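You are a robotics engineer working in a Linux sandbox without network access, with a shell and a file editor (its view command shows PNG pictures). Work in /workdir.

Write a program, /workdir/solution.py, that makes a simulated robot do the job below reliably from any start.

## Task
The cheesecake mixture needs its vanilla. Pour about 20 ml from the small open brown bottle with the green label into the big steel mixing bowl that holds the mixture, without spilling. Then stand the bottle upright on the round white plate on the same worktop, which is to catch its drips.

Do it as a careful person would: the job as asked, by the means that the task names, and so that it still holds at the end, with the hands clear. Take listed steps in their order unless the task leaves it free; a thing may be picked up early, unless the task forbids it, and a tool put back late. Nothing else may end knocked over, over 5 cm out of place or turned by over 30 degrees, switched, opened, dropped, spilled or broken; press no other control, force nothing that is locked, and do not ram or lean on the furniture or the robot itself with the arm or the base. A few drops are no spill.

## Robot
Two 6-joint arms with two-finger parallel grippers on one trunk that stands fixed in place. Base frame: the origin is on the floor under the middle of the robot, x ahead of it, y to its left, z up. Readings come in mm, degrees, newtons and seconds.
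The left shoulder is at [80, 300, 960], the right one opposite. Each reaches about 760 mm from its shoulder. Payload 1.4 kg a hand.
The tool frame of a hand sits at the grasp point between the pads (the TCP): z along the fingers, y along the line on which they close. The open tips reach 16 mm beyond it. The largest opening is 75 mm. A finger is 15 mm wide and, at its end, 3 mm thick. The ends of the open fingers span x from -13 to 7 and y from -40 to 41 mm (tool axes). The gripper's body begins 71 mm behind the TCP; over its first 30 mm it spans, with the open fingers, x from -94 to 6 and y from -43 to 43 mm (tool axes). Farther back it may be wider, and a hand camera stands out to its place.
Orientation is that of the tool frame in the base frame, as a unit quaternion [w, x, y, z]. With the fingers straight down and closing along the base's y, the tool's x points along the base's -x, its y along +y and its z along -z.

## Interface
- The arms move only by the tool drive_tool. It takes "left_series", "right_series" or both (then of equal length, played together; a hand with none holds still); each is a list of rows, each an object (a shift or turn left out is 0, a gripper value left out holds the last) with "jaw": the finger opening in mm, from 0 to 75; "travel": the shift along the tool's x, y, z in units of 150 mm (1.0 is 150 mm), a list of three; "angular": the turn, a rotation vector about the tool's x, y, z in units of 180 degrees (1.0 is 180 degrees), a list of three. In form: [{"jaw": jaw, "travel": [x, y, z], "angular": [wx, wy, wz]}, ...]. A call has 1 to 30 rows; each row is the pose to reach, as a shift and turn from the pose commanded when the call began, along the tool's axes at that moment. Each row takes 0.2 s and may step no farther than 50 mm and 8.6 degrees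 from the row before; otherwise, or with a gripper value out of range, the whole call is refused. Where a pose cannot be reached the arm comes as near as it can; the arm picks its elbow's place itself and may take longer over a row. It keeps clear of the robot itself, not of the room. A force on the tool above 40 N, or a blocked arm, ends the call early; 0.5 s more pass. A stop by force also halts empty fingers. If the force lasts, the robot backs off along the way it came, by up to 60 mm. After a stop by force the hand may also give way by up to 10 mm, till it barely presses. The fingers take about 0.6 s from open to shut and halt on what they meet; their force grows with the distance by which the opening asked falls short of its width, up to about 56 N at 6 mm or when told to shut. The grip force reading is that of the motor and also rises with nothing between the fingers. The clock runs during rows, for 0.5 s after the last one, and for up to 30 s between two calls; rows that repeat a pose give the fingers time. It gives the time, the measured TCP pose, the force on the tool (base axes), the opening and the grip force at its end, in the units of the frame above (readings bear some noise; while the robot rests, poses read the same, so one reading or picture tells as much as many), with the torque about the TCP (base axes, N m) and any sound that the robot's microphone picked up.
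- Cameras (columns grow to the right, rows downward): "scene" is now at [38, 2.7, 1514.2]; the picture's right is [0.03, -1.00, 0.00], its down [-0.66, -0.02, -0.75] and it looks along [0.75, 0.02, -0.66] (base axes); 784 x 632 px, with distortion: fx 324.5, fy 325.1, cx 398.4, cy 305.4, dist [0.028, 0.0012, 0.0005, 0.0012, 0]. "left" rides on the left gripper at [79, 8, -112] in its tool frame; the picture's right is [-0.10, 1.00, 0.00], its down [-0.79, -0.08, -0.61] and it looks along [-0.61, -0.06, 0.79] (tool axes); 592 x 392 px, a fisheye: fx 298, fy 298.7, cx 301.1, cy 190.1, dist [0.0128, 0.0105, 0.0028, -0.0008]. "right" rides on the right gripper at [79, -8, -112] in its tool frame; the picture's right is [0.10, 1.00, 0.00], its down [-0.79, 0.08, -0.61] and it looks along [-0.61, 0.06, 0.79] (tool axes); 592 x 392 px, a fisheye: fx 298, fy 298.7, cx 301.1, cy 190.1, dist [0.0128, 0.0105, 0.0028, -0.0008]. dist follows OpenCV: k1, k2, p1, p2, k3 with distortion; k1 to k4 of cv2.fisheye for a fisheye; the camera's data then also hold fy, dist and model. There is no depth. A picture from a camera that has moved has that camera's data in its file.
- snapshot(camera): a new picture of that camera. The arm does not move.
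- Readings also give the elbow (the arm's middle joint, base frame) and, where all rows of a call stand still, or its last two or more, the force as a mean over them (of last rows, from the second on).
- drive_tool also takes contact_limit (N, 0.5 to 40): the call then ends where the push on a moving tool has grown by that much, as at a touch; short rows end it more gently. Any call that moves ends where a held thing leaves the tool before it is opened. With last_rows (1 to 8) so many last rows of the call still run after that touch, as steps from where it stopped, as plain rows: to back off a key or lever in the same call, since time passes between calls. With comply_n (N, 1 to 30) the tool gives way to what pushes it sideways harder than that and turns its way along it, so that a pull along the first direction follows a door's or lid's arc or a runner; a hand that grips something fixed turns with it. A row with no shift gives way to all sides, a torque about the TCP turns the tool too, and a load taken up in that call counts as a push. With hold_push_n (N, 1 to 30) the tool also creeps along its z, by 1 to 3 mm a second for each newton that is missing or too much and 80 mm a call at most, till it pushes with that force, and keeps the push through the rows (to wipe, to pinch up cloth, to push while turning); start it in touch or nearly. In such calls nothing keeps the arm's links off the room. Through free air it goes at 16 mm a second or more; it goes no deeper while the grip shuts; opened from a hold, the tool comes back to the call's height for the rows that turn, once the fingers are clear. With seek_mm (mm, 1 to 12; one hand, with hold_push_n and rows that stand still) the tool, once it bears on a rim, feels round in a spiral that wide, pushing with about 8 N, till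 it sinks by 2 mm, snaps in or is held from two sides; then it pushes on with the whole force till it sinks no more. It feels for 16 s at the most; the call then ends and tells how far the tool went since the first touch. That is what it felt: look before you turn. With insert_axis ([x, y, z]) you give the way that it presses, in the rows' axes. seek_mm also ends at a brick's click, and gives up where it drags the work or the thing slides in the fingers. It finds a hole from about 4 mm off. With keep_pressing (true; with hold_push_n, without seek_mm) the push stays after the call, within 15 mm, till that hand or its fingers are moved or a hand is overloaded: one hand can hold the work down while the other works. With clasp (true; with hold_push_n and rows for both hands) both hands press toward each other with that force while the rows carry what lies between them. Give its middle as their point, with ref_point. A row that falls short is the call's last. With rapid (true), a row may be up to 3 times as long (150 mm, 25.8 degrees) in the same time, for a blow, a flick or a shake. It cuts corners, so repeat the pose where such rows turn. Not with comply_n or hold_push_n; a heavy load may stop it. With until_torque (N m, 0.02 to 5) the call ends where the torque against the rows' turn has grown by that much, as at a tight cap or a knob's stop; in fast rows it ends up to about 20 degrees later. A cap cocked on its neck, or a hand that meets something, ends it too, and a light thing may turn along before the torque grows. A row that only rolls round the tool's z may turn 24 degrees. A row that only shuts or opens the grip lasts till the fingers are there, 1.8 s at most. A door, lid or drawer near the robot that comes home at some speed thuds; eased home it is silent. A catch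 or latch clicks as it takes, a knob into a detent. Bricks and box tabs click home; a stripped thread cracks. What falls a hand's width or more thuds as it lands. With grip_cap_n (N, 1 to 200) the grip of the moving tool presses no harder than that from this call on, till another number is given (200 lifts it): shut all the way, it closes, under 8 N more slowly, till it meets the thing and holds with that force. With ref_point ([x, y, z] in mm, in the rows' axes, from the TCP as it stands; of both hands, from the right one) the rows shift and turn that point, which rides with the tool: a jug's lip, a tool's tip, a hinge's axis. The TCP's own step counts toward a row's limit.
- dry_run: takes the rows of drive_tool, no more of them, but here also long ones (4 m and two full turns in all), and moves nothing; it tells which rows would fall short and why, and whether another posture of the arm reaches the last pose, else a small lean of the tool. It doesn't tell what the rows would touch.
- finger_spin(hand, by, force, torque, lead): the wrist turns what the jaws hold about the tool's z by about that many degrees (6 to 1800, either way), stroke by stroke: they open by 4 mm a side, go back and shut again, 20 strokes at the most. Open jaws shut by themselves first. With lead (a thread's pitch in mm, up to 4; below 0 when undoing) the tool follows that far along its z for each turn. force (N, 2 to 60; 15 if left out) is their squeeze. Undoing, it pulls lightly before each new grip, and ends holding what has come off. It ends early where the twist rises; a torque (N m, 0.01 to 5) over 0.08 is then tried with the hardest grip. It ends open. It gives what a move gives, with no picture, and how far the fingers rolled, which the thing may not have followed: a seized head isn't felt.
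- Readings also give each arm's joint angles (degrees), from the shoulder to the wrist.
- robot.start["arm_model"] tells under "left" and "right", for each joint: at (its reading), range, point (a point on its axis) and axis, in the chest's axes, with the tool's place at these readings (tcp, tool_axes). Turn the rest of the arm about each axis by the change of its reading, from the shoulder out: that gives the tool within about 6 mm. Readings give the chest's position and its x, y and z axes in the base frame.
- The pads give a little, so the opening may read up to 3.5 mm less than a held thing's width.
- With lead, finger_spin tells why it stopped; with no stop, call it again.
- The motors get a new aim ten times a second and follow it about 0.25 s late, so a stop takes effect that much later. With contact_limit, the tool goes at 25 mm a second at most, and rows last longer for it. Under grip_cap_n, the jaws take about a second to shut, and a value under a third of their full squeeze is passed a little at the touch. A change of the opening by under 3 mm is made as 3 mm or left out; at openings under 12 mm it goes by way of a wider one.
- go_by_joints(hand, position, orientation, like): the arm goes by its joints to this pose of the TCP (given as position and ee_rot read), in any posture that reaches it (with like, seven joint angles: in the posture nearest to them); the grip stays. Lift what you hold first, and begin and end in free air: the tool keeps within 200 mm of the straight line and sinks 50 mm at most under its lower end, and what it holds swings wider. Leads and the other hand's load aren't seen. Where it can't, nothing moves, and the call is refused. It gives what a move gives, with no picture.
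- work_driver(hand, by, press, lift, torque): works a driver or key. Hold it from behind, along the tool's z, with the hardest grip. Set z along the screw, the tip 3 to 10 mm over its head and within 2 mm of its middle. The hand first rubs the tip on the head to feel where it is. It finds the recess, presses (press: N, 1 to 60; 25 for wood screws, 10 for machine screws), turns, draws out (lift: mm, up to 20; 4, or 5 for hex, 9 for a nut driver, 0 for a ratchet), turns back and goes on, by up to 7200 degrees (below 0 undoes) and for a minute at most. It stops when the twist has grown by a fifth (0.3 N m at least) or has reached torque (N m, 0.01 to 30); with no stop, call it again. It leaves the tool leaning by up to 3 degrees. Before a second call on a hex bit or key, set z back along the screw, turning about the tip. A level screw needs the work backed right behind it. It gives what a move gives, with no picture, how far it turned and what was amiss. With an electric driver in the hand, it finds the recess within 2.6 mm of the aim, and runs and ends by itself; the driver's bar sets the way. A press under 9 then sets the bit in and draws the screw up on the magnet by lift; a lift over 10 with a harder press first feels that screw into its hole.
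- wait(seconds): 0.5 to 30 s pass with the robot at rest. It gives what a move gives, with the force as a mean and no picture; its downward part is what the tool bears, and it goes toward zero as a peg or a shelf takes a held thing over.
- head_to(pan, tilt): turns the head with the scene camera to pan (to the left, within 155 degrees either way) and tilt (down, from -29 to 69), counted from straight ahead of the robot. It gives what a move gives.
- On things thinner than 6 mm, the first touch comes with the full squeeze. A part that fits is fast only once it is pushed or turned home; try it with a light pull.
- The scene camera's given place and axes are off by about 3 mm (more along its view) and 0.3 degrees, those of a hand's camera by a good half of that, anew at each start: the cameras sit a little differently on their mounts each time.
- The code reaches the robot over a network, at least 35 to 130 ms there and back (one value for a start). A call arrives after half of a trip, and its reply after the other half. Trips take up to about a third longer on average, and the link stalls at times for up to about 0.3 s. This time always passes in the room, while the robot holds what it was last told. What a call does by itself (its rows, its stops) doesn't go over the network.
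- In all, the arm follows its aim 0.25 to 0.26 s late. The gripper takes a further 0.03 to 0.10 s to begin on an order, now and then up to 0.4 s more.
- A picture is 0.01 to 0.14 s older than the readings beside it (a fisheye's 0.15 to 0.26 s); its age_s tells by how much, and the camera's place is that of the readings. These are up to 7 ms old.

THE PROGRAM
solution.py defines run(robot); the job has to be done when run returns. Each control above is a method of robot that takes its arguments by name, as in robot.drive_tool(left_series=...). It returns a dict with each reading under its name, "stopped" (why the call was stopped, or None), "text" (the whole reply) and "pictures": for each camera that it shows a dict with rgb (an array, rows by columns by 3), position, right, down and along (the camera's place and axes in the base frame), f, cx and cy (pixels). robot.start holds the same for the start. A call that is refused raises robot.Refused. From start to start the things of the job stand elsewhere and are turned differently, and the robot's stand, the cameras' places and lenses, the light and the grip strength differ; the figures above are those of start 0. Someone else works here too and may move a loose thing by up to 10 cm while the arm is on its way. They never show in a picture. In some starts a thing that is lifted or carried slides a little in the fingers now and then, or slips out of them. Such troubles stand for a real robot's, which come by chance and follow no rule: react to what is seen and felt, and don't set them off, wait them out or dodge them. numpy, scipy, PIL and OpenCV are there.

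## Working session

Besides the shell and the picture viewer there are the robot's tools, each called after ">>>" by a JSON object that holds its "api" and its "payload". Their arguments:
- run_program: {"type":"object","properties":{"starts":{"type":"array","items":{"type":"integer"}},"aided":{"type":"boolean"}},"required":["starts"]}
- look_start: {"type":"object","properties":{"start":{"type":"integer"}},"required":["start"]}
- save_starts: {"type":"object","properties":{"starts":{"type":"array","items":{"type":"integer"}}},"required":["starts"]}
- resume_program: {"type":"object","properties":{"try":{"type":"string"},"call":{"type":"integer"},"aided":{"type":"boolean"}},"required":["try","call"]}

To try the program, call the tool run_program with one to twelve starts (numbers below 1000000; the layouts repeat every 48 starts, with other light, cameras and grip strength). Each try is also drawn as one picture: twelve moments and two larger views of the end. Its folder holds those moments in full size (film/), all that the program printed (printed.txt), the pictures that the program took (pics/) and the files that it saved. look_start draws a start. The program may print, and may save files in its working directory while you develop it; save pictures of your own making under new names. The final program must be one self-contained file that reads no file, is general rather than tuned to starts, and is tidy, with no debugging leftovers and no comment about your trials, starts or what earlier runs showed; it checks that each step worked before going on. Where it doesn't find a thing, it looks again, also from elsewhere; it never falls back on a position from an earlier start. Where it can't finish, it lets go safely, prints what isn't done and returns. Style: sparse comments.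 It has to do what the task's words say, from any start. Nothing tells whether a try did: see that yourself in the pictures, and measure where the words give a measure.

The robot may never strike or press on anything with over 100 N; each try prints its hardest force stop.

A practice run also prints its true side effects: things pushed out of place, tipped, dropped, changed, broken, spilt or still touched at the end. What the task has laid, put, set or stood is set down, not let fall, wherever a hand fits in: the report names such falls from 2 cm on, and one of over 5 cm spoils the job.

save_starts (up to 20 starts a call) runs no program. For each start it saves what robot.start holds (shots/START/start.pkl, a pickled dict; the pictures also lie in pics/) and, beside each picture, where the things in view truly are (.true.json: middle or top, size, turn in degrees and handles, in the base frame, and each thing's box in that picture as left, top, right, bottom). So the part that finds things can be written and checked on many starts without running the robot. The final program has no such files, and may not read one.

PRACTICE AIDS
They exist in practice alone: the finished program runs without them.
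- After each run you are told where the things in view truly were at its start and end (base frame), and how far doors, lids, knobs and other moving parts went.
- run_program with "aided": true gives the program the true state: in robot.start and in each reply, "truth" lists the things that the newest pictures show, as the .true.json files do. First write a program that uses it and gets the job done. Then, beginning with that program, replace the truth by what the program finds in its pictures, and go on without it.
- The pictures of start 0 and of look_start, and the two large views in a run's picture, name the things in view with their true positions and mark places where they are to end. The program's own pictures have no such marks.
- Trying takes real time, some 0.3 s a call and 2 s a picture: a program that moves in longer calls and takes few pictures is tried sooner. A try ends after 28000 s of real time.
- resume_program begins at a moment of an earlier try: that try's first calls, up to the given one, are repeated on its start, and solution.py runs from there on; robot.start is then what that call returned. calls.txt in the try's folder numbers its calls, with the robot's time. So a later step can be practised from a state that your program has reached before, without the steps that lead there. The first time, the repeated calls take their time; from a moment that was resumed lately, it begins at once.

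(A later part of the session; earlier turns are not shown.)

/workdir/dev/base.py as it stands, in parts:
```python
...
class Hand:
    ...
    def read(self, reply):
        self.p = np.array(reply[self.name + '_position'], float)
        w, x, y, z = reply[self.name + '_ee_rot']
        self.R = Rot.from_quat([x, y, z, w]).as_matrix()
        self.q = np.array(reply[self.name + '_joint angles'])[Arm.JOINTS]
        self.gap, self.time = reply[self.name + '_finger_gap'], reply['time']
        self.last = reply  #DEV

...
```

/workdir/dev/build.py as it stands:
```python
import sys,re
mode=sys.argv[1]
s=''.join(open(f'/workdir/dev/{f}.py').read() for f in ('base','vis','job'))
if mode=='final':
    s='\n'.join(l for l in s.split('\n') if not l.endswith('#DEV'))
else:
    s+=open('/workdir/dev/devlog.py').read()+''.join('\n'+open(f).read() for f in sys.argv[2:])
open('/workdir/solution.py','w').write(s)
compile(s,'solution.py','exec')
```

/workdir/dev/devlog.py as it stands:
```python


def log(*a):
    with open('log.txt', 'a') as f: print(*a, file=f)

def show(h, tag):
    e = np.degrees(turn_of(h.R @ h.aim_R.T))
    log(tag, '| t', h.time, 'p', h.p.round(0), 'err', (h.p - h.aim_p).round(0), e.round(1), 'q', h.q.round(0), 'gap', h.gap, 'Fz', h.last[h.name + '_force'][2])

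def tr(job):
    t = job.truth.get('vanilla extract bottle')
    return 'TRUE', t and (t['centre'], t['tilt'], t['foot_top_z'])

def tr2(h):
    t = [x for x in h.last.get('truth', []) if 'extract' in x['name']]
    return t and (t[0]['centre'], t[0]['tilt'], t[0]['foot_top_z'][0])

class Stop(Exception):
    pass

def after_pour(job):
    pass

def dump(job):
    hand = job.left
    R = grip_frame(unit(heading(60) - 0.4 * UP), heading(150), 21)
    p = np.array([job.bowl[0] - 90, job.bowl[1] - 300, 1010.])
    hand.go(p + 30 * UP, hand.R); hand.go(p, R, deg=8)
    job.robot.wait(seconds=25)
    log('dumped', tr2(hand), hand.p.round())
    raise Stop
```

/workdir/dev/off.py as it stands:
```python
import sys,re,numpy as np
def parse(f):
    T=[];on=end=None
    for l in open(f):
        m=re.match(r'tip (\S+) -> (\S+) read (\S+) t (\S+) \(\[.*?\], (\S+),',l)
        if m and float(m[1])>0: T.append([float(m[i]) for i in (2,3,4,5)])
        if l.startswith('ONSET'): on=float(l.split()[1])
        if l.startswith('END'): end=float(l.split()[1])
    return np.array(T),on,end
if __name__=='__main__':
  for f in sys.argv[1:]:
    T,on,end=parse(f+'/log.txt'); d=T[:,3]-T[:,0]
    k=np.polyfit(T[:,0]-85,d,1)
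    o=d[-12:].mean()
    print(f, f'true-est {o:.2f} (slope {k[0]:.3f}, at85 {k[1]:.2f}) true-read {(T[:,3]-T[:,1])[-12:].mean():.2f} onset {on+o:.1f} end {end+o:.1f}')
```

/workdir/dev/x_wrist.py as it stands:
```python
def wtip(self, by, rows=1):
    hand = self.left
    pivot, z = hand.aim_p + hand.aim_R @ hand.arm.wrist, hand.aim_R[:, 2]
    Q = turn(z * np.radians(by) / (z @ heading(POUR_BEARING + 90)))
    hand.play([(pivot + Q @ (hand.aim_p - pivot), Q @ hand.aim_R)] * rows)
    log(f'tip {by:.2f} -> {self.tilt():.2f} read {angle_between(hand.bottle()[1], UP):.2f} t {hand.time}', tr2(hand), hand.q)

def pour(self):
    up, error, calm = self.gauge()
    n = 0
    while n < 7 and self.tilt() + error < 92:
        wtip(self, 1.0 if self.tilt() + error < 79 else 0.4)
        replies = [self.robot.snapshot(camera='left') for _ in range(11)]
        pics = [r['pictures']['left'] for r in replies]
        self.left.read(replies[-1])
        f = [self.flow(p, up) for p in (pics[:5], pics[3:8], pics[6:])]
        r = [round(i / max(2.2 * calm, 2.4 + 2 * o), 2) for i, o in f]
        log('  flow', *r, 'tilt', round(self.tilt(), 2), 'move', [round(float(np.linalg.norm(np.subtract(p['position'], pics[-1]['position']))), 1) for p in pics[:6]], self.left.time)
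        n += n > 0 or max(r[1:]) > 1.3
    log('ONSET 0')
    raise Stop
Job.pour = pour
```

>>> {"api": "run_program", "payload": {"starts": [43,1,9,12], "aided": true}}

```text
start 43: the program crashed; ended at 101 s after 127 calls; force stops 0; side effects: vanilla bottle tipped; vanilla bottle is still touched; picture: runs/018_start43/film.png
truly, at the start (base frame, mm): vanilla extract bottle middle [667.0, 1.0, 962.0], turned -100.0 degrees; steel mixing bowl middle [685.0, 266.0, 973.0], turned -45.0 degrees; side plate middle [704.0, -246.0, 910.0], turned 30.0 degrees; hand mixer middle [463.0, 361.0, 1002.0], turned -26.0 degrees; beater middle [563.0, 294.0, 1057.0], turned 64.0 degrees; beater middle [579.0, 326.0, 1057.0], turned 64.0 degrees; front left ring key middle [678.0, 162.0, 903.0], slid to -0.0 (shut 0.0, open 2.0); back left ring key middle [697.0, 144.0, 903.0], slid to -0.0 (shut 0.0, open 2.0); front right ring key middle [715.0, 125.0, 903.0], slid to -0.0 (shut 0.0, open 2.0); back right ring key middle [733.0, 107.0, 903.0], slid to -0.0 (shut 0.0, open 2.0); right pan cupboard door middle [427.0, 321.0, 509.0], turned to 0.0 degrees (shut 0.0, open 92.0); hob minus key middle [759.0, 81.0, 903.0], slid to -0.0 (shut 0.0, open 2.0); bamboo chopping board middle [642.0, 542.0, 911.0], turned -47.0 degrees; hob plus key middle [779.0, 61.0, 903.0], slid to -0.0 (shut 0.0, open 2.0); strawberry middle [617.0, 589.0, 941.0], turned -25.0 degrees; top baking drawer middle [799.0, -170.0, 756.0], slid to 0.0 (shut 0.0, open 380.0)
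truly, at the end (base frame, mm): vanilla extract bottle middle [683.0, 136.0, 1168.0], turned 3.0 degrees; steel mixing bowl middle [685.0, 266.0, 973.0], turned -45.0 degrees; side plate middle [704.0, -246.0, 910.0], turned 30.0 degrees; beater middle [563.0, 294.0, 1057.0], turned 64.0 degrees; beater middle [579.0, 326.0, 1057.0], turned 64.0 degrees; back left ring key middle [697.0, 144.0, 903.0], slid to -0.0 (shut 0.0, open 2.0); front left ring key middle [678.0, 162.0, 903.0], slid to -0.0 (shut 0.0, open 2.0); front right ring key middle [715.0, 125.0, 903.0], slid to -0.0 (shut 0.0, open 2.0); back right ring key middle [733.0, 107.0, 903.0], slid to -0.0 (shut 0.0, open 2.0); hob minus key middle [759.0, 81.0, 903.0], slid to -0.0 (shut 0.0, open 2.0); hob plus key middle [779.0, 61.0, 903.0], slid to -0.0 (shut 0.0, open 2.0); hob power key middle [805.0, 35.0, 903.0], slid to -0.0 (shut 0.0, open 2.0); mixer cord middle [881.0, 151.0, 909.0]; hand mixer middle [463.0, 361.0, 1002.0], turned -26.0 degrees; black bottle cap middle [820.0, -113.0, 908.0], turned -45.0 degrees; beater eject button middle [409.0, 387.0, 1062.0], slid to -0.0 (shut 0.0, open 5.0)
truly, parts that move: front left ring key slides from 0 (shut) to 2 (open) mm: -0 at the start, -0 to -0 on the way, -0 at the end; back left ring key slides from 0 (shut) to 2 (open) mm: -0 at the start, -0 to -0 on the way, -0 at the end; front right ring key slides from 0 (shut) to 2 (open) mm: -0 at the start, -0 to -0 on the way, -0 at the end; back right ring key slides from 0 (shut) to 2 (open) mm: -0 at the start, -0 to -0 on the way, -0 at the end; right pan cupboard door turns from 0 (shut) to 92 (open) degrees: 0 at the start, 0 to 0 on the way, 0 at the end; hob minus key slides from 0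 (shut) to 2 (open) mm: -0 at the start, -0 to -0 on the way, -0 at the end; hob plus key slides from 0 (shut) to 2 (open) mm: -0 at the start, -0 to -0 on the way, -0 at the end; top baking drawer slides from 0 (shut) to 380 (open) mm: 0 at the start, 0 to 0 on the way, 0 at the end
the bottle has slid too far in the fingers to be poured from; trying again
Traceback (most recent call last):
  File "solution.py", line 831, in run
    job.run()
    ~~~~~~~^^
  File "solution.py", line 816, in run
    self.move_bottle(hand, spot)
    ~~~~~~~~~~~~~~~~^^^^^^^^^^^^
  File "solution.py", line 785, in move_bottle
    self.pour()
    ~~~~~~~~~^^
  File "solution.py", line 884, in pour
    self.left.read(replies[-1])
    ~~~~~~~~~~~~~~^^^^^^^^^^^^^
  File "solution.py", line 123, in read
    self.p = np.array(reply[self.name + '_position'], float)
                      ~~~~~^^^^^^^^^^^^^^^^^^^^^^^^^
KeyError: 'left_position'

start 1: the program crashed; ended at 44 s after 68 calls; force stops 0; side effects: vanilla bottle tipped; vanilla bottle is still touched; picture: runs/018_start1/film.png
truly, at the start (base frame, mm): vanilla extract bottle middle [549.0, 106.0, 962.0], turned -88.0 degrees; steel mixing bowl middle [685.0, 266.0, 973.0], turned -45.0 degrees; side plate middle [697.0, -187.0, 910.0], turned 126.0 degrees; hand mixer middle [463.0, 361.0, 1002.0], turned -26.0 degrees; beater middle [563.0, 294.0, 1057.0], turned 64.0 degrees; beater middle [579.0, 326.0, 1057.0], turned 64.0 degrees; front left ring key middle [678.0, 162.0, 903.0], slid to -0.0 (shut 0.0, open 2.0); back left ring key middle [697.0, 144.0, 903.0], slid to -0.0 (shut 0.0, open 2.0); front right ring key middle [715.0, 125.0, 903.0], slid to -0.0 (shut 0.0, open 2.0); back right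 ring key middle [733.0, 107.0, 903.0], slid to -0.0 (shut 0.0, open 2.0); right pan cupboard door middle [427.0, 321.0, 509.0], turned to 0.0 degrees (shut 0.0, open 92.0); hob minus key middle [759.0, 81.0, 903.0], slid to -0.0 (shut 0.0, open 2.0); bamboo chopping board middle [642.0, 542.0, 911.0], turned -47.0 degrees; hob plus key middle [779.0, 61.0, 903.0], slid to -0.0 (shut 0.0, open 2.0); strawberry middle [617.0, 589.0, 941.0], turned -25.0 degrees; top baking drawer middle [799.0, -170.0, 756.0], slid to 0.0 (shut 0.0, open 380.0)
truly, at the end (base frame, mm): vanilla extract bottle middle [693.0, 136.0, 1159.0], turned -7.0 degrees; steel mixing bowl middle [685.0, 266.0, 973.0], turned -45.0 degrees; side plate middle [697.0, -187.0, 910.0], turned 126.0 degrees; beater middle [563.0, 294.0, 1057.0], turned 64.0 degrees; beater middle [579.0, 326.0, 1057.0], turned 64.0 degrees; back left ring key middle [697.0, 144.0, 903.0], slid to -0.0 (shut 0.0, open 2.0); front right ring key middle [715.0, 125.0, 903.0], slid to -0.0 (shut 0.0, open 2.0); front left ring key middle [678.0, 162.0, 903.0], slid to -0.0 (shut 0.0, open 2.0); back right ring key middle [733.0, 107.0, 903.0], slid to -0.0 (shut 0.0, open 2.0); hob minus key middle [759.0, 81.0, 903.0], slid to -0.0 (shut 0.0, open 2.0); hob plus key middle [779.0, 61.0, 903.0], slid to -0.0 (shut 0.0, open 2.0); hob power key middle [805.0, 35.0, 903.0], slid to -0.0 (shut 0.0, open 2.0); mixer cord middle [881.0, 151.0, 909.0]; hand mixer middle [463.0, 361.0, 1002.0], turned -26.0 degrees; black bottle cap middle [820.0, -113.0, 908.0], turned -45.0 degrees; beater eject button middle [409.0, 387.0, 1062.0], slid to -0.0 (shut 0.0, open 5.0)
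truly, parts that move: front left ring key slides from 0 (shut) to 2 (open) mm: -0 at the start, -0 to -0 on the way, -0 at the end; back left ring key slides from 0 (shut) to 2 (open) mm: -0 at the start, -0 to -0 on the way, -0 at the end; front right ring key slides from 0 (shut) to 2 (open) mm: -0 at the start, -0 to -0 on the way, -0 at the end; back right ring key slides from 0 (shut) to 2 (open) mm: -0 at the start, -0 to -0 on the way, -0 at the end; right pan cupboard door turns from 0 (shut) to 92 (open) degrees: 0 at the start, 0 to 0 on the way, 0 at the end; hob minus key slides from 0 (shut) to 2 (open) mm: -0 at the start, -0 to -0 on the way, -0 at the end; hob plus key slides from 0 (shut) to 2 (open) mm: -0 at the start, -0 to -0 on the way, -0 at the end; top baking drawer slides from 0 (shut) to 380 (open) mm: 0 at the start, 0 to 0 on the way, 0 at the end
Traceback (most recent call last):
  File "solution.py", line 831, in run
    job.run()
    ~~~~~~~^^
  File "solution.py", line 816, in run
    self.move_bottle(hand, spot)
    ~~~~~~~~~~~~~~~~^^^^^^^^^^^^
  File "solution.py", line 785, in move_bottle
    self.pour()
    ~~~~~~~~~^^
  File "solution.py", line 884, in pour
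    self.left.read(replies[-1])
    ~~~~~~~~~~~~~~^^^^^^^^^^^^^
  File "solution.py", line 123, in read
    self.p = np.array(reply[self.name + '_position'], float)
                      ~~~~~^^^^^^^^^^^^^^^^^^^^^^^^^
KeyError: 'left_position'

start 9: the program crashed; ended at 46 s after 69 calls; force stops 0; side effects: vanilla bottle tipped; vanilla bottle is still touched; picture: runs/018_start9/film.png
truly, at the start (base frame, mm): vanilla extract bottle middle [586.0, -47.0, 962.0], turned 159.0 degrees; steel mixing bowl middle [685.0, 266.0, 973.0], turned -45.0 degrees; side plate middle [668.0, -209.0, 910.0], turned 130.0 degrees; hand mixer middle [463.0, 361.0, 1002.0], turned -26.0 degrees; beater middle [563.0, 294.0, 1057.0], turned 64.0 degrees; beater middle [579.0, 326.0, 1057.0], turned 64.0 degrees; front left ring key middle [678.0, 162.0, 903.0], slid to -0.0 (shut 0.0, open 2.0); back left ring key middle [697.0, 144.0, 903.0], slid to -0.0 (shut 0.0, open 2.0); front right ring key middle [715.0, 125.0, 903.0], slid to -0.0 (shut 0.0, open 2.0); back right ring key middle [733.0, 107.0, 903.0], slid to -0.0 (shut 0.0, open 2.0); right pan cupboard door middle [427.0, 321.0, 509.0], turned to 0.0 degrees (shut 0.0, open 92.0); hob minus key middle [759.0, 81.0, 903.0], slid to -0.0 (shut 0.0, open 2.0); bamboo chopping board middle [642.0, 542.0, 911.0], turned -47.0 degrees; hob plus key middle [779.0, 61.0, 903.0], slid to -0.0 (shut 0.0, open 2.0); strawberry middle [617.0, 589.0, 941.0], turned -25.0 degrees; top baking drawer middle [799.0, -170.0, 756.0], slid to 0.0 (shut 0.0, open 380.0)
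truly, at the end (base frame, mm): vanilla extract bottle middle [674.0, 142.0, 1165.0], turned -154.0 degrees; steel mixing bowl middle [685.0, 266.0, 973.0], turned -45.0 degrees; side plate middle [668.0, -209.0, 910.0], turned 130.0 degrees; beater middle [563.0, 294.0, 1057.0], turned 64.0 degrees; beater middle [579.0, 326.0, 1057.0], turned 64.0 degrees; back left ring key middle [697.0, 144.0, 903.0], slid to -0.0 (shut 0.0, open 2.0); front left ring key middle [678.0, 162.0, 903.0], slid to -0.0 (shut 0.0, open 2.0); front right ring key middle [715.0, 125.0, 903.0], slid to -0.0 (shut 0.0, open 2.0); back right ring key middle [733.0, 107.0, 903.0], slid to -0.0 (shut 0.0, open 2.0); hob minus key middle [759.0, 81.0, 903.0], slid to -0.0 (shut 0.0, open 2.0); hob plus key middle [779.0, 61.0, 903.0], slid to -0.0 (shut 0.0, open 2.0); hob power key middle [805.0, 35.0, 903.0], slid to -0.0 (shut 0.0, open 2.0); mixer cord middle [881.0, 151.0, 909.0]; hand mixer middle [463.0, 361.0, 1002.0], turned -26.0 degrees; black bottle cap middle [820.0, -113.0, 908.0], turned -45.0 degrees; beater eject button middle [409.0, 387.0, 1062.0], slid to -0.0 (shut 0.0, open 5.0)
truly, parts that move: front left ring key slides from 0 (shut) to 2 (open) mm: -0 at the start, -0 to -0 on the way, -0 at the end; back left ring key slides from 0 (shut) to 2 (open) mm: -0 at the start, -0 to -0 on the way, -0 at the end; front right ring key slides from 0 (shut) to 2 (open) mm: -0 at the start, -0 to -0 on the way, -0 at the end; back right ring key slides from 0 (shut) to 2 (open) mm: -0 at the start, -0 to -0 on the way, -0 at the end; right pan cupboard door turns from 0 (shut) to 92 (open) degrees: 0 at the start, 0 to 0 on the way, 0 at the end; hob minus key slides from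 0 (shut) to 2 (open) mm: -0 at the start, -0 to -0 on the way, -0 at the end; hob plus key slides from 0 (shut) to 2 (open) mm: -0 at the start, -0 to -0 on the way, -0 at the end; top baking drawer slides from 0 (shut) to 380 (open) mm: 0 at the start, 0 to 0 on the way, 0 at the end
Traceback (most recent call last):
  File "solution.py", line 831, in run
    job.run()
    ~~~~~~~^^
  File "solution.py", line 816, in run
    self.move_bottle(hand, spot)
    ~~~~~~~~~~~~~~~~^^^^^^^^^^^^
  File "solution.py", line 785, in move_bottle
    self.pour()
    ~~~~~~~~~^^
  File "solution.py", line 884, in pour
    self.left.read(replies[-1])
    ~~~~~~~~~~~~~~^^^^^^^^^^^^^
  File "solution.py", line 123, in read
    self.p = np.array(reply[self.name + '_position'], float)
                      ~~~~~^^^^^^^^^^^^^^^^^^^^^^^^^
KeyError: 'left_position'

start 12: the program crashed; ended at 40 s after 69 calls; force stops 0; side effects: vanilla bottle tipped; vanilla bottle is still touched; picture: runs/018_start12/film.png
truly, at the start (base frame, mm): vanilla extract bottle middle [563.0, 55.0, 962.0], turned 173.0 degrees; steel mixing bowl middle [720.0, 302.0, 973.0], turned -45.0 degrees; side plate middle [692.0, -132.0, 910.0], turned -152.0 degrees; mixer speed switch middle [438.0, 425.0, 1014.0], slid to -0.0 (shut 0.0, open 21.0); hand mixer middle [498.0, 397.0, 1002.0], turned -26.0 degrees; beater eject button middle [444.0, 423.0, 1062.0], slid to -0.0 (shut 0.0, open 5.0); beater middle [599.0, 329.0, 1057.0], turned 64.0 degrees; beater middle [614.0, 361.0, 1057.0], turned 64.0 degrees; right pan cupboard door middle [462.0, 357.0, 509.0], turned to 0.0 degrees (shut 0.0, open 92.0); front left ring key middle [713.0, 197.0, 903.0], slid to -0.0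 (shut 0.0, open 2.0); back left ring key middle [732.0, 179.0, 903.0], slid to -0.0 (shut 0.0, open 2.0); dessert glass middle [449.0, 723.0, 941.0], turned -45.0 degrees
truly, at the end (base frame, mm): vanilla extract bottle middle [701.0, 177.0, 1166.0], turned -153.0 degrees; steel mixing bowl middle [720.0, 302.0, 973.0], turned -45.0 degrees; side plate middle [692.0, -132.0, 910.0], turned -152.0 degrees; beater middle [599.0, 329.0, 1057.0], turned 64.0 degrees; beater middle [614.0, 361.0, 1057.0], turned 64.0 degrees; back left ring key middle [732.0, 179.0, 903.0], slid to -0.0 (shut 0.0, open 2.0); front left ring key middle [713.0, 197.0, 903.0], slid to -0.0 (shut 0.0, open 2.0); front right ring key middle [750.0, 161.0, 903.0], slid to -0.0 (shut 0.0, open 2.0); back right ring key middle [769.0, 142.0, 903.0], slid to -0.0 (shut 0.0, open 2.0); hob minus key middle [795.0, 116.0, 903.0], slid to -0.0 (shut 0.0, open 2.0); hob plus key middle [815.0, 96.0, 903.0], slid to -0.0 (shut 0.0, open 2.0); hob power key middle [841.0, 70.0, 903.0], slid to -0.0 (shut 0.0, open 2.0); mixer cord middle [916.0, 187.0, 909.0]; hand mixer middle [498.0, 397.0, 1002.0], turned -26.0 degrees; black bottle cap middle [856.0, -78.0, 908.0], turned -45.0 degrees; beater eject button middle [444.0, 423.0, 1062.0], slid to -0.0 (shut 0.0, open 5.0)
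truly, parts that move: mixer speed switch slides from 0 (shut) to 21 (open) mm: -0 at the start, -0 to -0 on the way, -0 at the end; beater eject button slides from 0 (shut) to 5 (open) mm: -0 at the start, -0 to -0 on the way, -0 at the end; right pan cupboard door turns from 0 (shut) to 92 (open) degrees: 0 at the start, 0 to 0 on the way, 0 at the end; front left ring key slides from 0 (shut) to 2 (open) mm: -0 at the start, -0 to -0 on the way, -0 at the end; back left ring key slides from 0 (shut) to 2 (open) mm: -0 at the start, -0 to -0 on the way, -0 at the end; front right ring key slides from 0 (shut) to 2 (open) mm: -0 at the start, -0 to -0 on the way, -0 at the end; back right ring key slides from 0 (shut) to 2 (open) mm: -0 at the start, -0 to -0 on the way, -0 at the end; hob minus key slides from 0 (shut) to 2 (open) mm: -0 at the start, -0 to -0 on the way, -0 at the end
Traceback (most recent call last):
  File "solution.py", line 831, in run
    job.run()
    ~~~~~~~^^
  File "solution.py", line 816, in run
    self.move_bottle(hand, spot)
    ~~~~~~~~~~~~~~~~^^^^^^^^^^^^
  File "solution.py", line 785, in move_bottle
    self.pour()
    ~~~~~~~~~^^
  File "solution.py", line 884, in pour
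    self.left.read(replies[-1])
    ~~~~~~~~~~~~~~^^^^^^^^^^^^^
  File "solution.py", line 123, in read
    self.p = np.array(reply[self.name + '_position'], float)
                      ~~~~~^^^^^^^^^^^^^^^^^^^^^^^^^
KeyError: 'left_position'
```

```bash
cd /workdir && sed -i '/self.left.read(replies\[-1\])/d; s/, self.left.time)$/, replies[-1].get("time"))/' dev/x_wrist.py && python3 dev/build.py dev dev/x_wrist.py; tail -2 runs/018_start1/log.txt; grep -h 'bowl again' runs/018*/log.txt
```

```text
  tilt error -2.43 1.36 1331 [-5.4  6.4]
tip 1.00 -> 80.23 read 86.29 t 42.3 ([693.0, 136.0, 1158.0], 78, 1116.0) [ 14.9  31.1  59.6  12.9 104.3  98.5]
bowl again [ 18. -14. 134.] 0.45
bowl again [ -5.  -6. 137.] 0.45
bowl again [  3. -12. 144.] 0.46
bowl again [ -3.  -6. 139.] 0.49
```

>>> {"api": "run_program", "payload": {"starts": [43,1,9,12], "aided": true}}

```text
start 43: the program ran to its end; ended at 87 s after 251 calls; force stops 0; side effects: vanilla bottle tipped; vanilla bottle is still touched; picture: runs/019_start43/film.png
truly, at the start (base frame, mm): vanilla extract bottle middle [667.0, 1.0, 962.0], turned -100.0 degrees; steel mixing bowl middle [685.0, 266.0, 973.0], turned -45.0 degrees; side plate middle [704.0, -246.0, 910.0], turned 30.0 degrees; hand mixer middle [463.0, 361.0, 1002.0], turned -26.0 degrees; beater middle [563.0, 294.0, 1057.0], turned 64.0 degrees; beater middle [579.0, 326.0, 1057.0], turned 64.0 degrees; front left ring key middle [678.0, 162.0, 903.0], slid to -0.0 (shut 0.0, open 2.0); back left ring key middle [697.0, 144.0, 903.0], slid to -0.0 (shut 0.0, open 2.0); front right ring key middle [715.0, 125.0, 903.0], slid to -0.0 (shut 0.0, open 2.0); back right ring key middle [733.0, 107.0, 903.0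], slid to -0.0 (shut 0.0, open 2.0); right pan cupboard door middle [427.0, 321.0, 509.0], turned to 0.0 degrees (shut 0.0, open 92.0); hob minus key middle [759.0, 81.0, 903.0], slid to -0.0 (shut 0.0, open 2.0); bamboo chopping board middle [642.0, 542.0, 911.0], turned -47.0 degrees; hob plus key middle [779.0, 61.0, 903.0], slid to -0.0 (shut 0.0, open 2.0); strawberry middle [617.0, 589.0, 941.0], turned -25.0 degrees; top baking drawer middle [799.0, -170.0, 756.0], slid to 0.0 (shut 0.0, open 380.0)
truly, at the end (base frame, mm): vanilla extract bottle middle [688.0, 138.0, 1179.0], turned 20.0 degrees; steel mixing bowl middle [685.0, 266.0, 973.0], turned -45.0 degrees; side plate middle [704.0, -246.0, 910.0], turned 30.0 degrees; beater middle [563.0, 294.0, 1057.0], turned 64.0 degrees; beater middle [579.0, 326.0, 1057.0], turned 64.0 degrees; back left ring key middle [697.0, 144.0, 903.0], slid to -0.0 (shut 0.0, open 2.0); front left ring key middle [678.0, 162.0, 903.0], slid to -0.0 (shut 0.0, open 2.0); front right ring key middle [715.0, 125.0, 903.0], slid to -0.0 (shut 0.0, open 2.0); back right ring key middle [733.0, 107.0, 903.0], slid to -0.0 (shut 0.0, open 2.0); hob minus key middle [759.0, 81.0, 903.0], slid to -0.0 (shut 0.0, open 2.0); hob plus key middle [779.0, 61.0, 903.0], slid to -0.0 (shut 0.0, open 2.0); hob power key middle [805.0, 35.0, 903.0], slid to -0.0 (shut 0.0, open 2.0); mixer cord middle [881.0, 151.0, 909.0]; hand mixer middle [463.0, 361.0, 1002.0], turned -26.0 degrees; black bottle cap middle [820.0, -113.0, 908.0], turned -45.0 degrees; beater eject button middle [409.0, 387.0, 1062.0], slid to -0.0 (shut 0.0, open 5.0)
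truly, parts that move: front left ring key slides from 0 (shut) to 2 (open) mm: -0 at the start, -0 to -0 on the way, -0 at the end; back left ring key slides from 0 (shut) to 2 (open) mm: -0 at the start, -0 to -0 on the way, -0 at the end; front right ring key slides from 0 (shut) to 2 (open) mm: -0 at the start, -0 to -0 on the way, -0 at the end; back right ring key slides from 0 (shut) to 2 (open) mm: -0 at the start, -0 to -0 on the way, -0 at the end; right pan cupboard door turns from 0 (shut) to 92 (open) degrees: 0 at the start, 0 to 0 on the way, 0 at the end; hob minus key slides from 0 (shut) to 2 (open) mm: -0 at the start, -0 to -0 on the way, -0 at the end; hob plus key slides from 0 (shut) to 2 (open) mm: -0 at the start, -0 to -0 on the way, -0 at the end; top baking drawer slides from 0 (shut) to 380 (open) mm: 0 at the start, 0 to 0 on the way, 0 at the end
The vanilla is poured and the bottle stands on the plate.

start 1: the program ran to its end; ended at 86 s after 248 calls; force stops 0; side effects: vanilla bottle tipped; vanilla bottle is still touched; picture: runs/019_start1/film.png
truly, at the start (base frame, mm): vanilla extract bottle middle [549.0, 106.0, 962.0], turned -88.0 degrees; steel mixing bowl middle [685.0, 266.0, 973.0], turned -45.0 degrees; side plate middle [697.0, -187.0, 910.0], turned 126.0 degrees; hand mixer middle [463.0, 361.0, 1002.0], turned -26.0 degrees; beater middle [563.0, 294.0, 1057.0], turned 64.0 degrees; beater middle [579.0, 326.0, 1057.0], turned 64.0 degrees; front left ring key middle [678.0, 162.0, 903.0], slid to -0.0 (shut 0.0, open 2.0); back left ring key middle [697.0, 144.0, 903.0], slid to -0.0 (shut 0.0, open 2.0); front right ring key middle [715.0, 125.0, 903.0], slid to -0.0 (shut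 0.0, open 2.0); back right ring key middle [733.0, 107.0, 903.0], slid to -0.0 (shut 0.0, open 2.0); right pan cupboard door middle [427.0, 321.0, 509.0], turned to 0.0 degrees (shut 0.0, open 92.0); hob minus key middle [759.0, 81.0, 903.0], slid to -0.0 (shut 0.0, open 2.0); bamboo chopping board middle [642.0, 542.0, 911.0], turned -47.0 degrees; hob plus key middle [779.0, 61.0, 903.0], slid to -0.0 (shut 0.0, open 2.0); strawberry middle [617.0, 589.0, 941.0], turned -25.0 degrees; top baking drawer middle [799.0, -170.0, 756.0], slid to 0.0 (shut 0.0, open 380.0)
truly, at the end (base frame, mm): vanilla extract bottle middle [694.0, 136.0, 1168.0], turned 14.0 degrees; steel mixing bowl middle [685.0, 266.0, 973.0], turned -45.0 degrees; side plate middle [697.0, -187.0, 910.0], turned 126.0 degrees; beater middle [563.0, 294.0, 1057.0], turned 64.0 degrees; beater middle [579.0, 326.0, 1057.0], turned 64.0 degrees; back left ring key middle [697.0, 144.0, 903.0], slid to -0.0 (shut 0.0, open 2.0); front right ring key middle [715.0, 125.0, 903.0], slid to -0.0 (shut 0.0, open 2.0); front left ring key middle [678.0, 162.0, 903.0], slid to -0.0 (shut 0.0, open 2.0); back right ring key middle [733.0, 107.0, 903.0], slid to -0.0 (shut 0.0, open 2.0); hob minus key middle [759.0, 81.0, 903.0], slid to -0.0 (shut 0.0, open 2.0); hob plus key middle [779.0, 61.0, 903.0], slid to -0.0 (shut 0.0, open 2.0); hob power key middle [805.0, 35.0, 903.0], slid to -0.0 (shut 0.0, open 2.0); mixer cord middle [881.0, 151.0, 909.0]; hand mixer middle [463.0, 361.0, 1002.0], turned -26.0 degrees; black bottle cap middle [820.0, -113.0, 908.0], turned -45.0 degrees; beater eject button middle [409.0, 387.0, 1062.0], slid to -0.0 (shut 0.0, open 5.0)
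truly, parts that move: front left ring key slides from 0 (shut) to 2 (open) mm: -0 at the start, -0 to -0 on the way, -0 at the end; back left ring key slides from 0 (shut) to 2 (open) mm: -0 at the start, -0 to -0 on the way, -0 at the end; front right ring key slides from 0 (shut) to 2 (open) mm: -0 at the start, -0 to -0 on the way, -0 at the end; back right ring key slides from 0 (shut) to 2 (open) mm: -0 at the start, -0 to -0 on the way, -0 at the end; right pan cupboard door turns from 0 (shut) to 92 (open) degrees: 0 at the start, 0 to 0 on the way, 0 at the end; hob minus key slides from 0 (shut) to 2 (open) mm: -0 at the start, -0 to -0 on the way, -0 at the end; hob plus key slides from 0 (shut) to 2 (open) mm: -0 at the start, -0 to -0 on the way, -0 at the end; top baking drawer slides from 0 (shut) to 380 (open) mm: 0 at the start, 0 to 0 on the way, 0 at the end
The vanilla is poured and the bottle stands on the plate.

start 9: the program ran to its end; ended at 101 s after 291 calls; force stops 0; side effects: vanilla bottle tipped; vanilla bottle is still touched; picture: runs/019_start9/film.png
truly, at the start (base frame, mm): vanilla extract bottle middle [586.0, -47.0, 962.0], turned 159.0 degrees; steel mixing bowl middle [685.0, 266.0, 973.0], turned -45.0 degrees; side plate middle [668.0, -209.0, 910.0], turned 130.0 degrees; hand mixer middle [463.0, 361.0, 1002.0], turned -26.0 degrees; beater middle [563.0, 294.0, 1057.0], turned 64.0 degrees; beater middle [579.0, 326.0, 1057.0], turned 64.0 degrees; front left ring key middle [678.0, 162.0, 903.0], slid to -0.0 (shut 0.0, open 2.0); back left ring key middle [697.0, 144.0, 903.0], slid to -0.0 (shut 0.0, open 2.0); front right ring key middle [715.0, 125.0, 903.0], slid to -0.0 (shut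 0.0, open 2.0); back right ring key middle [733.0, 107.0, 903.0], slid to -0.0 (shut 0.0, open 2.0); right pan cupboard door middle [427.0, 321.0, 509.0], turned to 0.0 degrees (shut 0.0, open 92.0); hob minus key middle [759.0, 81.0, 903.0], slid to -0.0 (shut 0.0, open 2.0); bamboo chopping board middle [642.0, 542.0, 911.0], turned -47.0 degrees; hob plus key middle [779.0, 61.0, 903.0], slid to -0.0 (shut 0.0, open 2.0); strawberry middle [617.0, 589.0, 941.0], turned -25.0 degrees; top baking drawer middle [799.0, -170.0, 756.0], slid to 0.0 (shut 0.0, open 380.0)
truly, at the end (base frame, mm): vanilla extract bottle middle [673.0, 140.0, 1172.0], turned -153.0 degrees; steel mixing bowl middle [685.0, 266.0, 973.0], turned -45.0 degrees; side plate middle [668.0, -209.0, 910.0], turned 130.0 degrees; beater middle [563.0, 294.0, 1057.0], turned 64.0 degrees; beater middle [579.0, 326.0, 1057.0], turned 64.0 degrees; back left ring key middle [697.0, 144.0, 903.0], slid to -0.0 (shut 0.0, open 2.0); front left ring key middle [678.0, 162.0, 903.0], slid to -0.0 (shut 0.0, open 2.0); front right ring key middle [715.0, 125.0, 903.0], slid to -0.0 (shut 0.0, open 2.0); back right ring key middle [733.0, 107.0, 903.0], slid to -0.0 (shut 0.0, open 2.0); hob minus key middle [759.0, 81.0, 903.0], slid to -0.0 (shut 0.0, open 2.0); hob plus key middle [779.0, 61.0, 903.0], slid to -0.0 (shut 0.0, open 2.0); hob power key middle [805.0, 35.0, 903.0], slid to -0.0 (shut 0.0, open 2.0); mixer cord middle [881.0, 151.0, 909.0]; hand mixer middle [463.0, 361.0, 1002.0], turned -26.0 degrees; beater eject button middle [409.0, 387.0, 1062.0], slid to -0.0 (shut 0.0, open 5.0); black bottle cap middle [820.0, -113.0, 908.0], turned -45.0 degrees
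truly, parts that move: front left ring key slides from 0 (shut) to 2 (open) mm: -0 at the start, -0 to -0 on the way, -0 at the end; back left ring key slides from 0 (shut) to 2 (open) mm: -0 at the start, -0 to -0 on the way, -0 at the end; front right ring key slides from 0 (shut) to 2 (open) mm: -0 at the start, -0 to -0 on the way, -0 at the end; back right ring key slides from 0 (shut) to 2 (open) mm: -0 at the start, -0 to -0 on the way, -0 at the end; right pan cupboard door turns from 0 (shut) to 92 (open) degrees: 0 at the start, 0 to 0 on the way, 0 at the end; hob minus key slides from 0 (shut) to 2 (open) mm: -0 at the start, -0 to -0 on the way, -0 at the end; hob plus key slides from 0 (shut) to 2 (open) mm: -0 at the start, -0 to -0 on the way, -0 at the end; top baking drawer slides from 0 (shut) to 380 (open) mm: 0 at the start, 0 to 0 on the way, 0 at the end
The vanilla is poured and the bottle stands on the plate.

start 12: the program ran to its end; ended at 84 s after 357 calls; force stops 0; side effects: vanilla bottle tipped; vanilla bottle is still touched; picture: runs/019_start12/film.png
truly, at the start (base frame, mm): vanilla extract bottle middle [563.0, 55.0, 962.0], turned 173.0 degrees; steel mixing bowl middle [720.0, 302.0, 973.0], turned -45.0 degrees; side plate middle [692.0, -132.0, 910.0], turned -152.0 degrees; mixer speed switch middle [438.0, 425.0, 1014.0], slid to -0.0 (shut 0.0, open 21.0); hand mixer middle [498.0, 397.0, 1002.0], turned -26.0 degrees; beater eject button middle [444.0, 423.0, 1062.0], slid to -0.0 (shut 0.0, open 5.0); beater middle [599.0, 329.0, 1057.0], turned 64.0 degrees; beater middle [614.0, 361.0, 1057.0], turned 64.0 degrees; right pan cupboard door middle [462.0, 357.0, 509.0], turned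 to 0.0 degrees (shut 0.0, open 92.0); front left ring key middle [713.0, 197.0, 903.0], slid to -0.0 (shut 0.0, open 2.0); back left ring key middle [732.0, 179.0, 903.0], slid to -0.0 (shut 0.0, open 2.0); dessert glass middle [449.0, 723.0, 941.0], turned -45.0 degrees
truly, at the end (base frame, mm): vanilla extract bottle middle [705.0, 178.0, 1168.0], turned -156.0 degrees; steel mixing bowl middle [720.0, 302.0, 973.0], turned -45.0 degrees; side plate middle [692.0, -132.0, 910.0], turned -152.0 degrees; beater middle [599.0, 329.0, 1057.0], turned 64.0 degrees; beater middle [614.0, 361.0, 1057.0], turned 64.0 degrees; back left ring key middle [732.0, 179.0, 903.0], slid to -0.0 (shut 0.0, open 2.0); front left ring key middle [713.0, 197.0, 903.0], slid to -0.0 (shut 0.0, open 2.0); front right ring key middle [750.0, 161.0, 903.0], slid to -0.0 (shut 0.0, open 2.0); back right ring key middle [769.0, 142.0, 903.0], slid to -0.0 (shut 0.0, open 2.0); hob minus key middle [795.0, 116.0, 903.0], slid to -0.0 (shut 0.0, open 2.0); hob plus key middle [815.0, 96.0, 903.0], slid to -0.0 (shut 0.0, open 2.0); hob power key middle [841.0, 70.0, 903.0], slid to -0.0 (shut 0.0, open 2.0); mixer cord middle [916.0, 187.0, 909.0]; hand mixer middle [498.0, 397.0, 1002.0], turned -26.0 degrees; beater eject button middle [444.0, 423.0, 1062.0], slid to -0.0 (shut 0.0, open 5.0); black bottle cap middle [856.0, -78.0, 908.0], turned -45.0 degrees
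truly, parts that move: mixer speed switch slides from 0 (shut) to 21 (open) mm: -0 at the start, -0 to -0 on the way, -0 at the end; beater eject button slides from 0 (shut) to 5 (open) mm: -0 at the start, -0 to -0 on the way, -0 at the end; right pan cupboard door turns from 0 (shut) to 92 (open) degrees: 0 at the start, 0 to 0 on the way, 0 at the end; front left ring key slides from 0 (shut) to 2 (open) mm: -0 at the start, -0 to -0 on the way, -0 at the end; back left ring key slides from 0 (shut) to 2 (open) mm: -0 at the start, -0 to -0 on the way, -0 at the end; front right ring key slides from 0 (shut) to 2 (open) mm: -0 at the start, -0 to -0 on the way, -0 at the end; back right ring key slides from 0 (shut) to 2 (open) mm: -0 at the start, -0 to -0 on the way, -0 at the end; hob minus key slides from 0 (shut) to 2 (open) mm: -0 at the start, -0 to -0 on the way, -0 at the end
The vanilla is poured and the bottle stands on the plate.
```

```bash
cd /workdir && cat > dev/wl.py <<'E'
import sys,re; sys.path.insert(0,'/workdir/dev')
from off import *
for d in sys.argv[1:]:
    T,_,_=parse(d+'/log.txt'); o=(T[:,3]-T[:,0])[-16:].mean()
    L=open(d+'/log.txt').read().split('\n'); R=[]
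    for a,b in zip(L,L[1:]):
        if a.startswith('tip') and b.startswith('  flow'):
            R.append(f"{float(a.split()[3])+o:.2f} t{a.split()[7]} {' '.join(b.split()[1:4])} mv {b.split('move')[1][:22]}")
    print(d,'o',round(o,2)); print('\n'.join(R[-11:]))
E
python3 dev/wl.py runs/019_start{43,1,9,12}; tail -5 runs/019_start1/log.txt
```

```text
runs/019_start43 o -0.88
80.50 t58.8 0.52 0.57 0.44 mv  [0.2, 0.1, 0.1, 0.1, 
81.13 t61.4 0.47 0.56 0.54 mv  [0.0, 0.1, 0.1, 0.1, 
81.31 t64.0 0.33 0.45 0.24 mv  [0.1, 0.1, 0.1, 0.1, 
81.73 t66.7 0.45 0.48 0.36 mv  [0.3, 0.1, 0.0, 0.0, 
82.21 t69.5 1.82 2.14 0.44 mv  [0.6, 0.2, 0.1, 0.1, 
82.44 t72.1 2.89 2.97 2.88 mv  [0.1, 0.1, 0.1, 0.1, 
82.89 t74.8 2.37 2.1 2.18 mv  [0.0, 0.0, 0.0, 0.0, 
83.38 t77.5 2.5 2.08 2.35 mv  [0.1, 0.1, 0.1, 0.0, 
83.80 t80.3 3.31 2.64 2.82 mv  [0.1, 0.1, 0.1, 0.1, 
84.21 t82.9 1.07 1.78 2.13 mv  [0.0, 0.0, 0.0, 0.0, 
84.63 t85.7 2.33 2.59 2.88 mv  [0.0, 0.0, 0.0, 0.0, 
runs/019_start1 o -1.37
81.95 t56.7 0.63 0.35 0.35 mv  [0.2, 0.1, 0.1, 0.1, 
82.08 t59.4 0.66 0.34 0.41 mv  [0.2, 0.1, 0.1, 0.1, 
82.54 t62.1 0.58 1.27 1.24 mv  [0.3, 0.1, 0.1, 0.1, 
82.97 t64.8 0.61 0.62 0.38 mv  [0.8, 0.2, 0.4, 0.1, 
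83.23 t67.6 0.72 1.45 1.32 mv  [1.4, 0.7, 0.6, 0.6, 
83.77 t70.5 0.68 1.94 1.5 mv  [0.7, 0.5, 0.3, 0.1, 
84.13 t73.2 0.8 1.66 1.26 mv  [0.5, 0.1, 0.0, 0.0, 
84.52 t76.0 1.74 1.25 1.08 mv  [0.1, 0.1, 0.1, 0.0, 
84.80 t78.7 0.77 0.52 0.6 mv  [0.4, 0.1, 0.0, 0.0, 
85.41 t81.5 1.43 1.33 0.92 mv  [0.1, 0.1, 0.0, 0.0, 
85.74 t84.2 0.92 1.46 1.55 mv  [0.1, 0.1, 0.1, 0.1, 
runs/019_start9 o 0.51
82.61 t70.8 0.43 0.35 0.36 mv  [0.1, 0.0, 0.0, 0.0, 
83.09 t73.6 0.33 0.28 0.27 mv  [0.0, 0.0, 0.0, 0.0, 
83.44 t76.4 0.95 0.56 0.27 mv  [0.1, 0.0, 0.0, 0.0, 
83.89 t79.2 1.03 1.17 1.17 mv  [0.1, 0.1, 0.1, 0.1, 
84.36 t82.0 1.42 1.42 1.11 mv  [0.0, 0.0, 0.0, 0.0, 
84.74 t84.9 1.19 1.0 0.64 mv  [0.2, 0.0, 0.1, 0.1, 
85.22 t87.8 0.8 0.32 0.27 mv  [0.0, 0.0, 0.0, 0.0, 
85.22 t90.6 0.28 0.3 0.35 mv  [0.1, 0.1, 0.1, 0.1, 
85.72 t93.4 1.37 1.57 1.15 mv  [0.1, 0.1, 0.1, 0.1, 
86.13 t96.2 1.22 1.25 1.02 mv  [0.1, 0.0, 0.0, 0.0, 
86.54 t99.0 1.31 1.07 0.98 mv  [0.1, 0.1, 0.1, 0.0, 
runs/019_start12 o -0.83
84.02 t64.8 0.6 0.18 0.27 mv  [0.4, 0.2, 0.1, 0.1, 
84.46 t66.7 0.31 0.21 0.25 mv  [0.0, 0.0, 0.0, 0.0, 
85.01 t68.5 0.36 0.39 0.43 mv  [0.1, 0.1, 0.1, 0.1, 
85.17 t70.4 0.35 0.34 0.3 mv  [0.0, 0.0, 0.0, 0.0, 
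85.61 t72.2 0.59 1.79 0.2 mv  [0.0, 0.0, 0.0, 0.0, 
86.11 t74.0 1.51 0.43 0.24 mv  [0.1, 0.1, 0.1, 0.1, 
86.19 t75.8 2.61 1.38 2.2 mv  [0.1, 0.1, 0.1, 0.1, 
86.72 t77.7 2.33 2.35 2.9 mv  [0.0, 0.0, 0.0, 0.0, 
87.28 t79.5 1.96 2.68 4.14 mv  [0.0, 0.0, 0.0, 0.0, 
87.84 t81.3 4.24 3.13 3.27 mv  [0.1, 0.0, 0.0, 0.0, 
87.95 t83.1 0.35 0.58 3.03 mv  [0.4, 0.2, 0.1, 0.1, 
tip 0.40 -> 86.78 read 93.39 t 81.5 ([694.0, 136.0, 1168.0], 85, 1131.0) [ 14.4  31.   59.5  12.4 101.6 105.3]
  flow 1.43 1.33 0.92 tilt 86.78 move [0.1, 0.1, 0.0, 0.0, 0.0, 0.0] None
tip 0.40 -> 87.11 read 93.71 t 84.2 ([694.0, 136.0, 1168.0], 86, 1132.0) [ 14.3  30.9  59.5  12.4 101.5 105.7]
  flow 0.92 1.46 1.55 tilt 87.11 move [0.1, 0.1, 0.1, 0.1, 0.0, 0.0] None
ONSET 0
```

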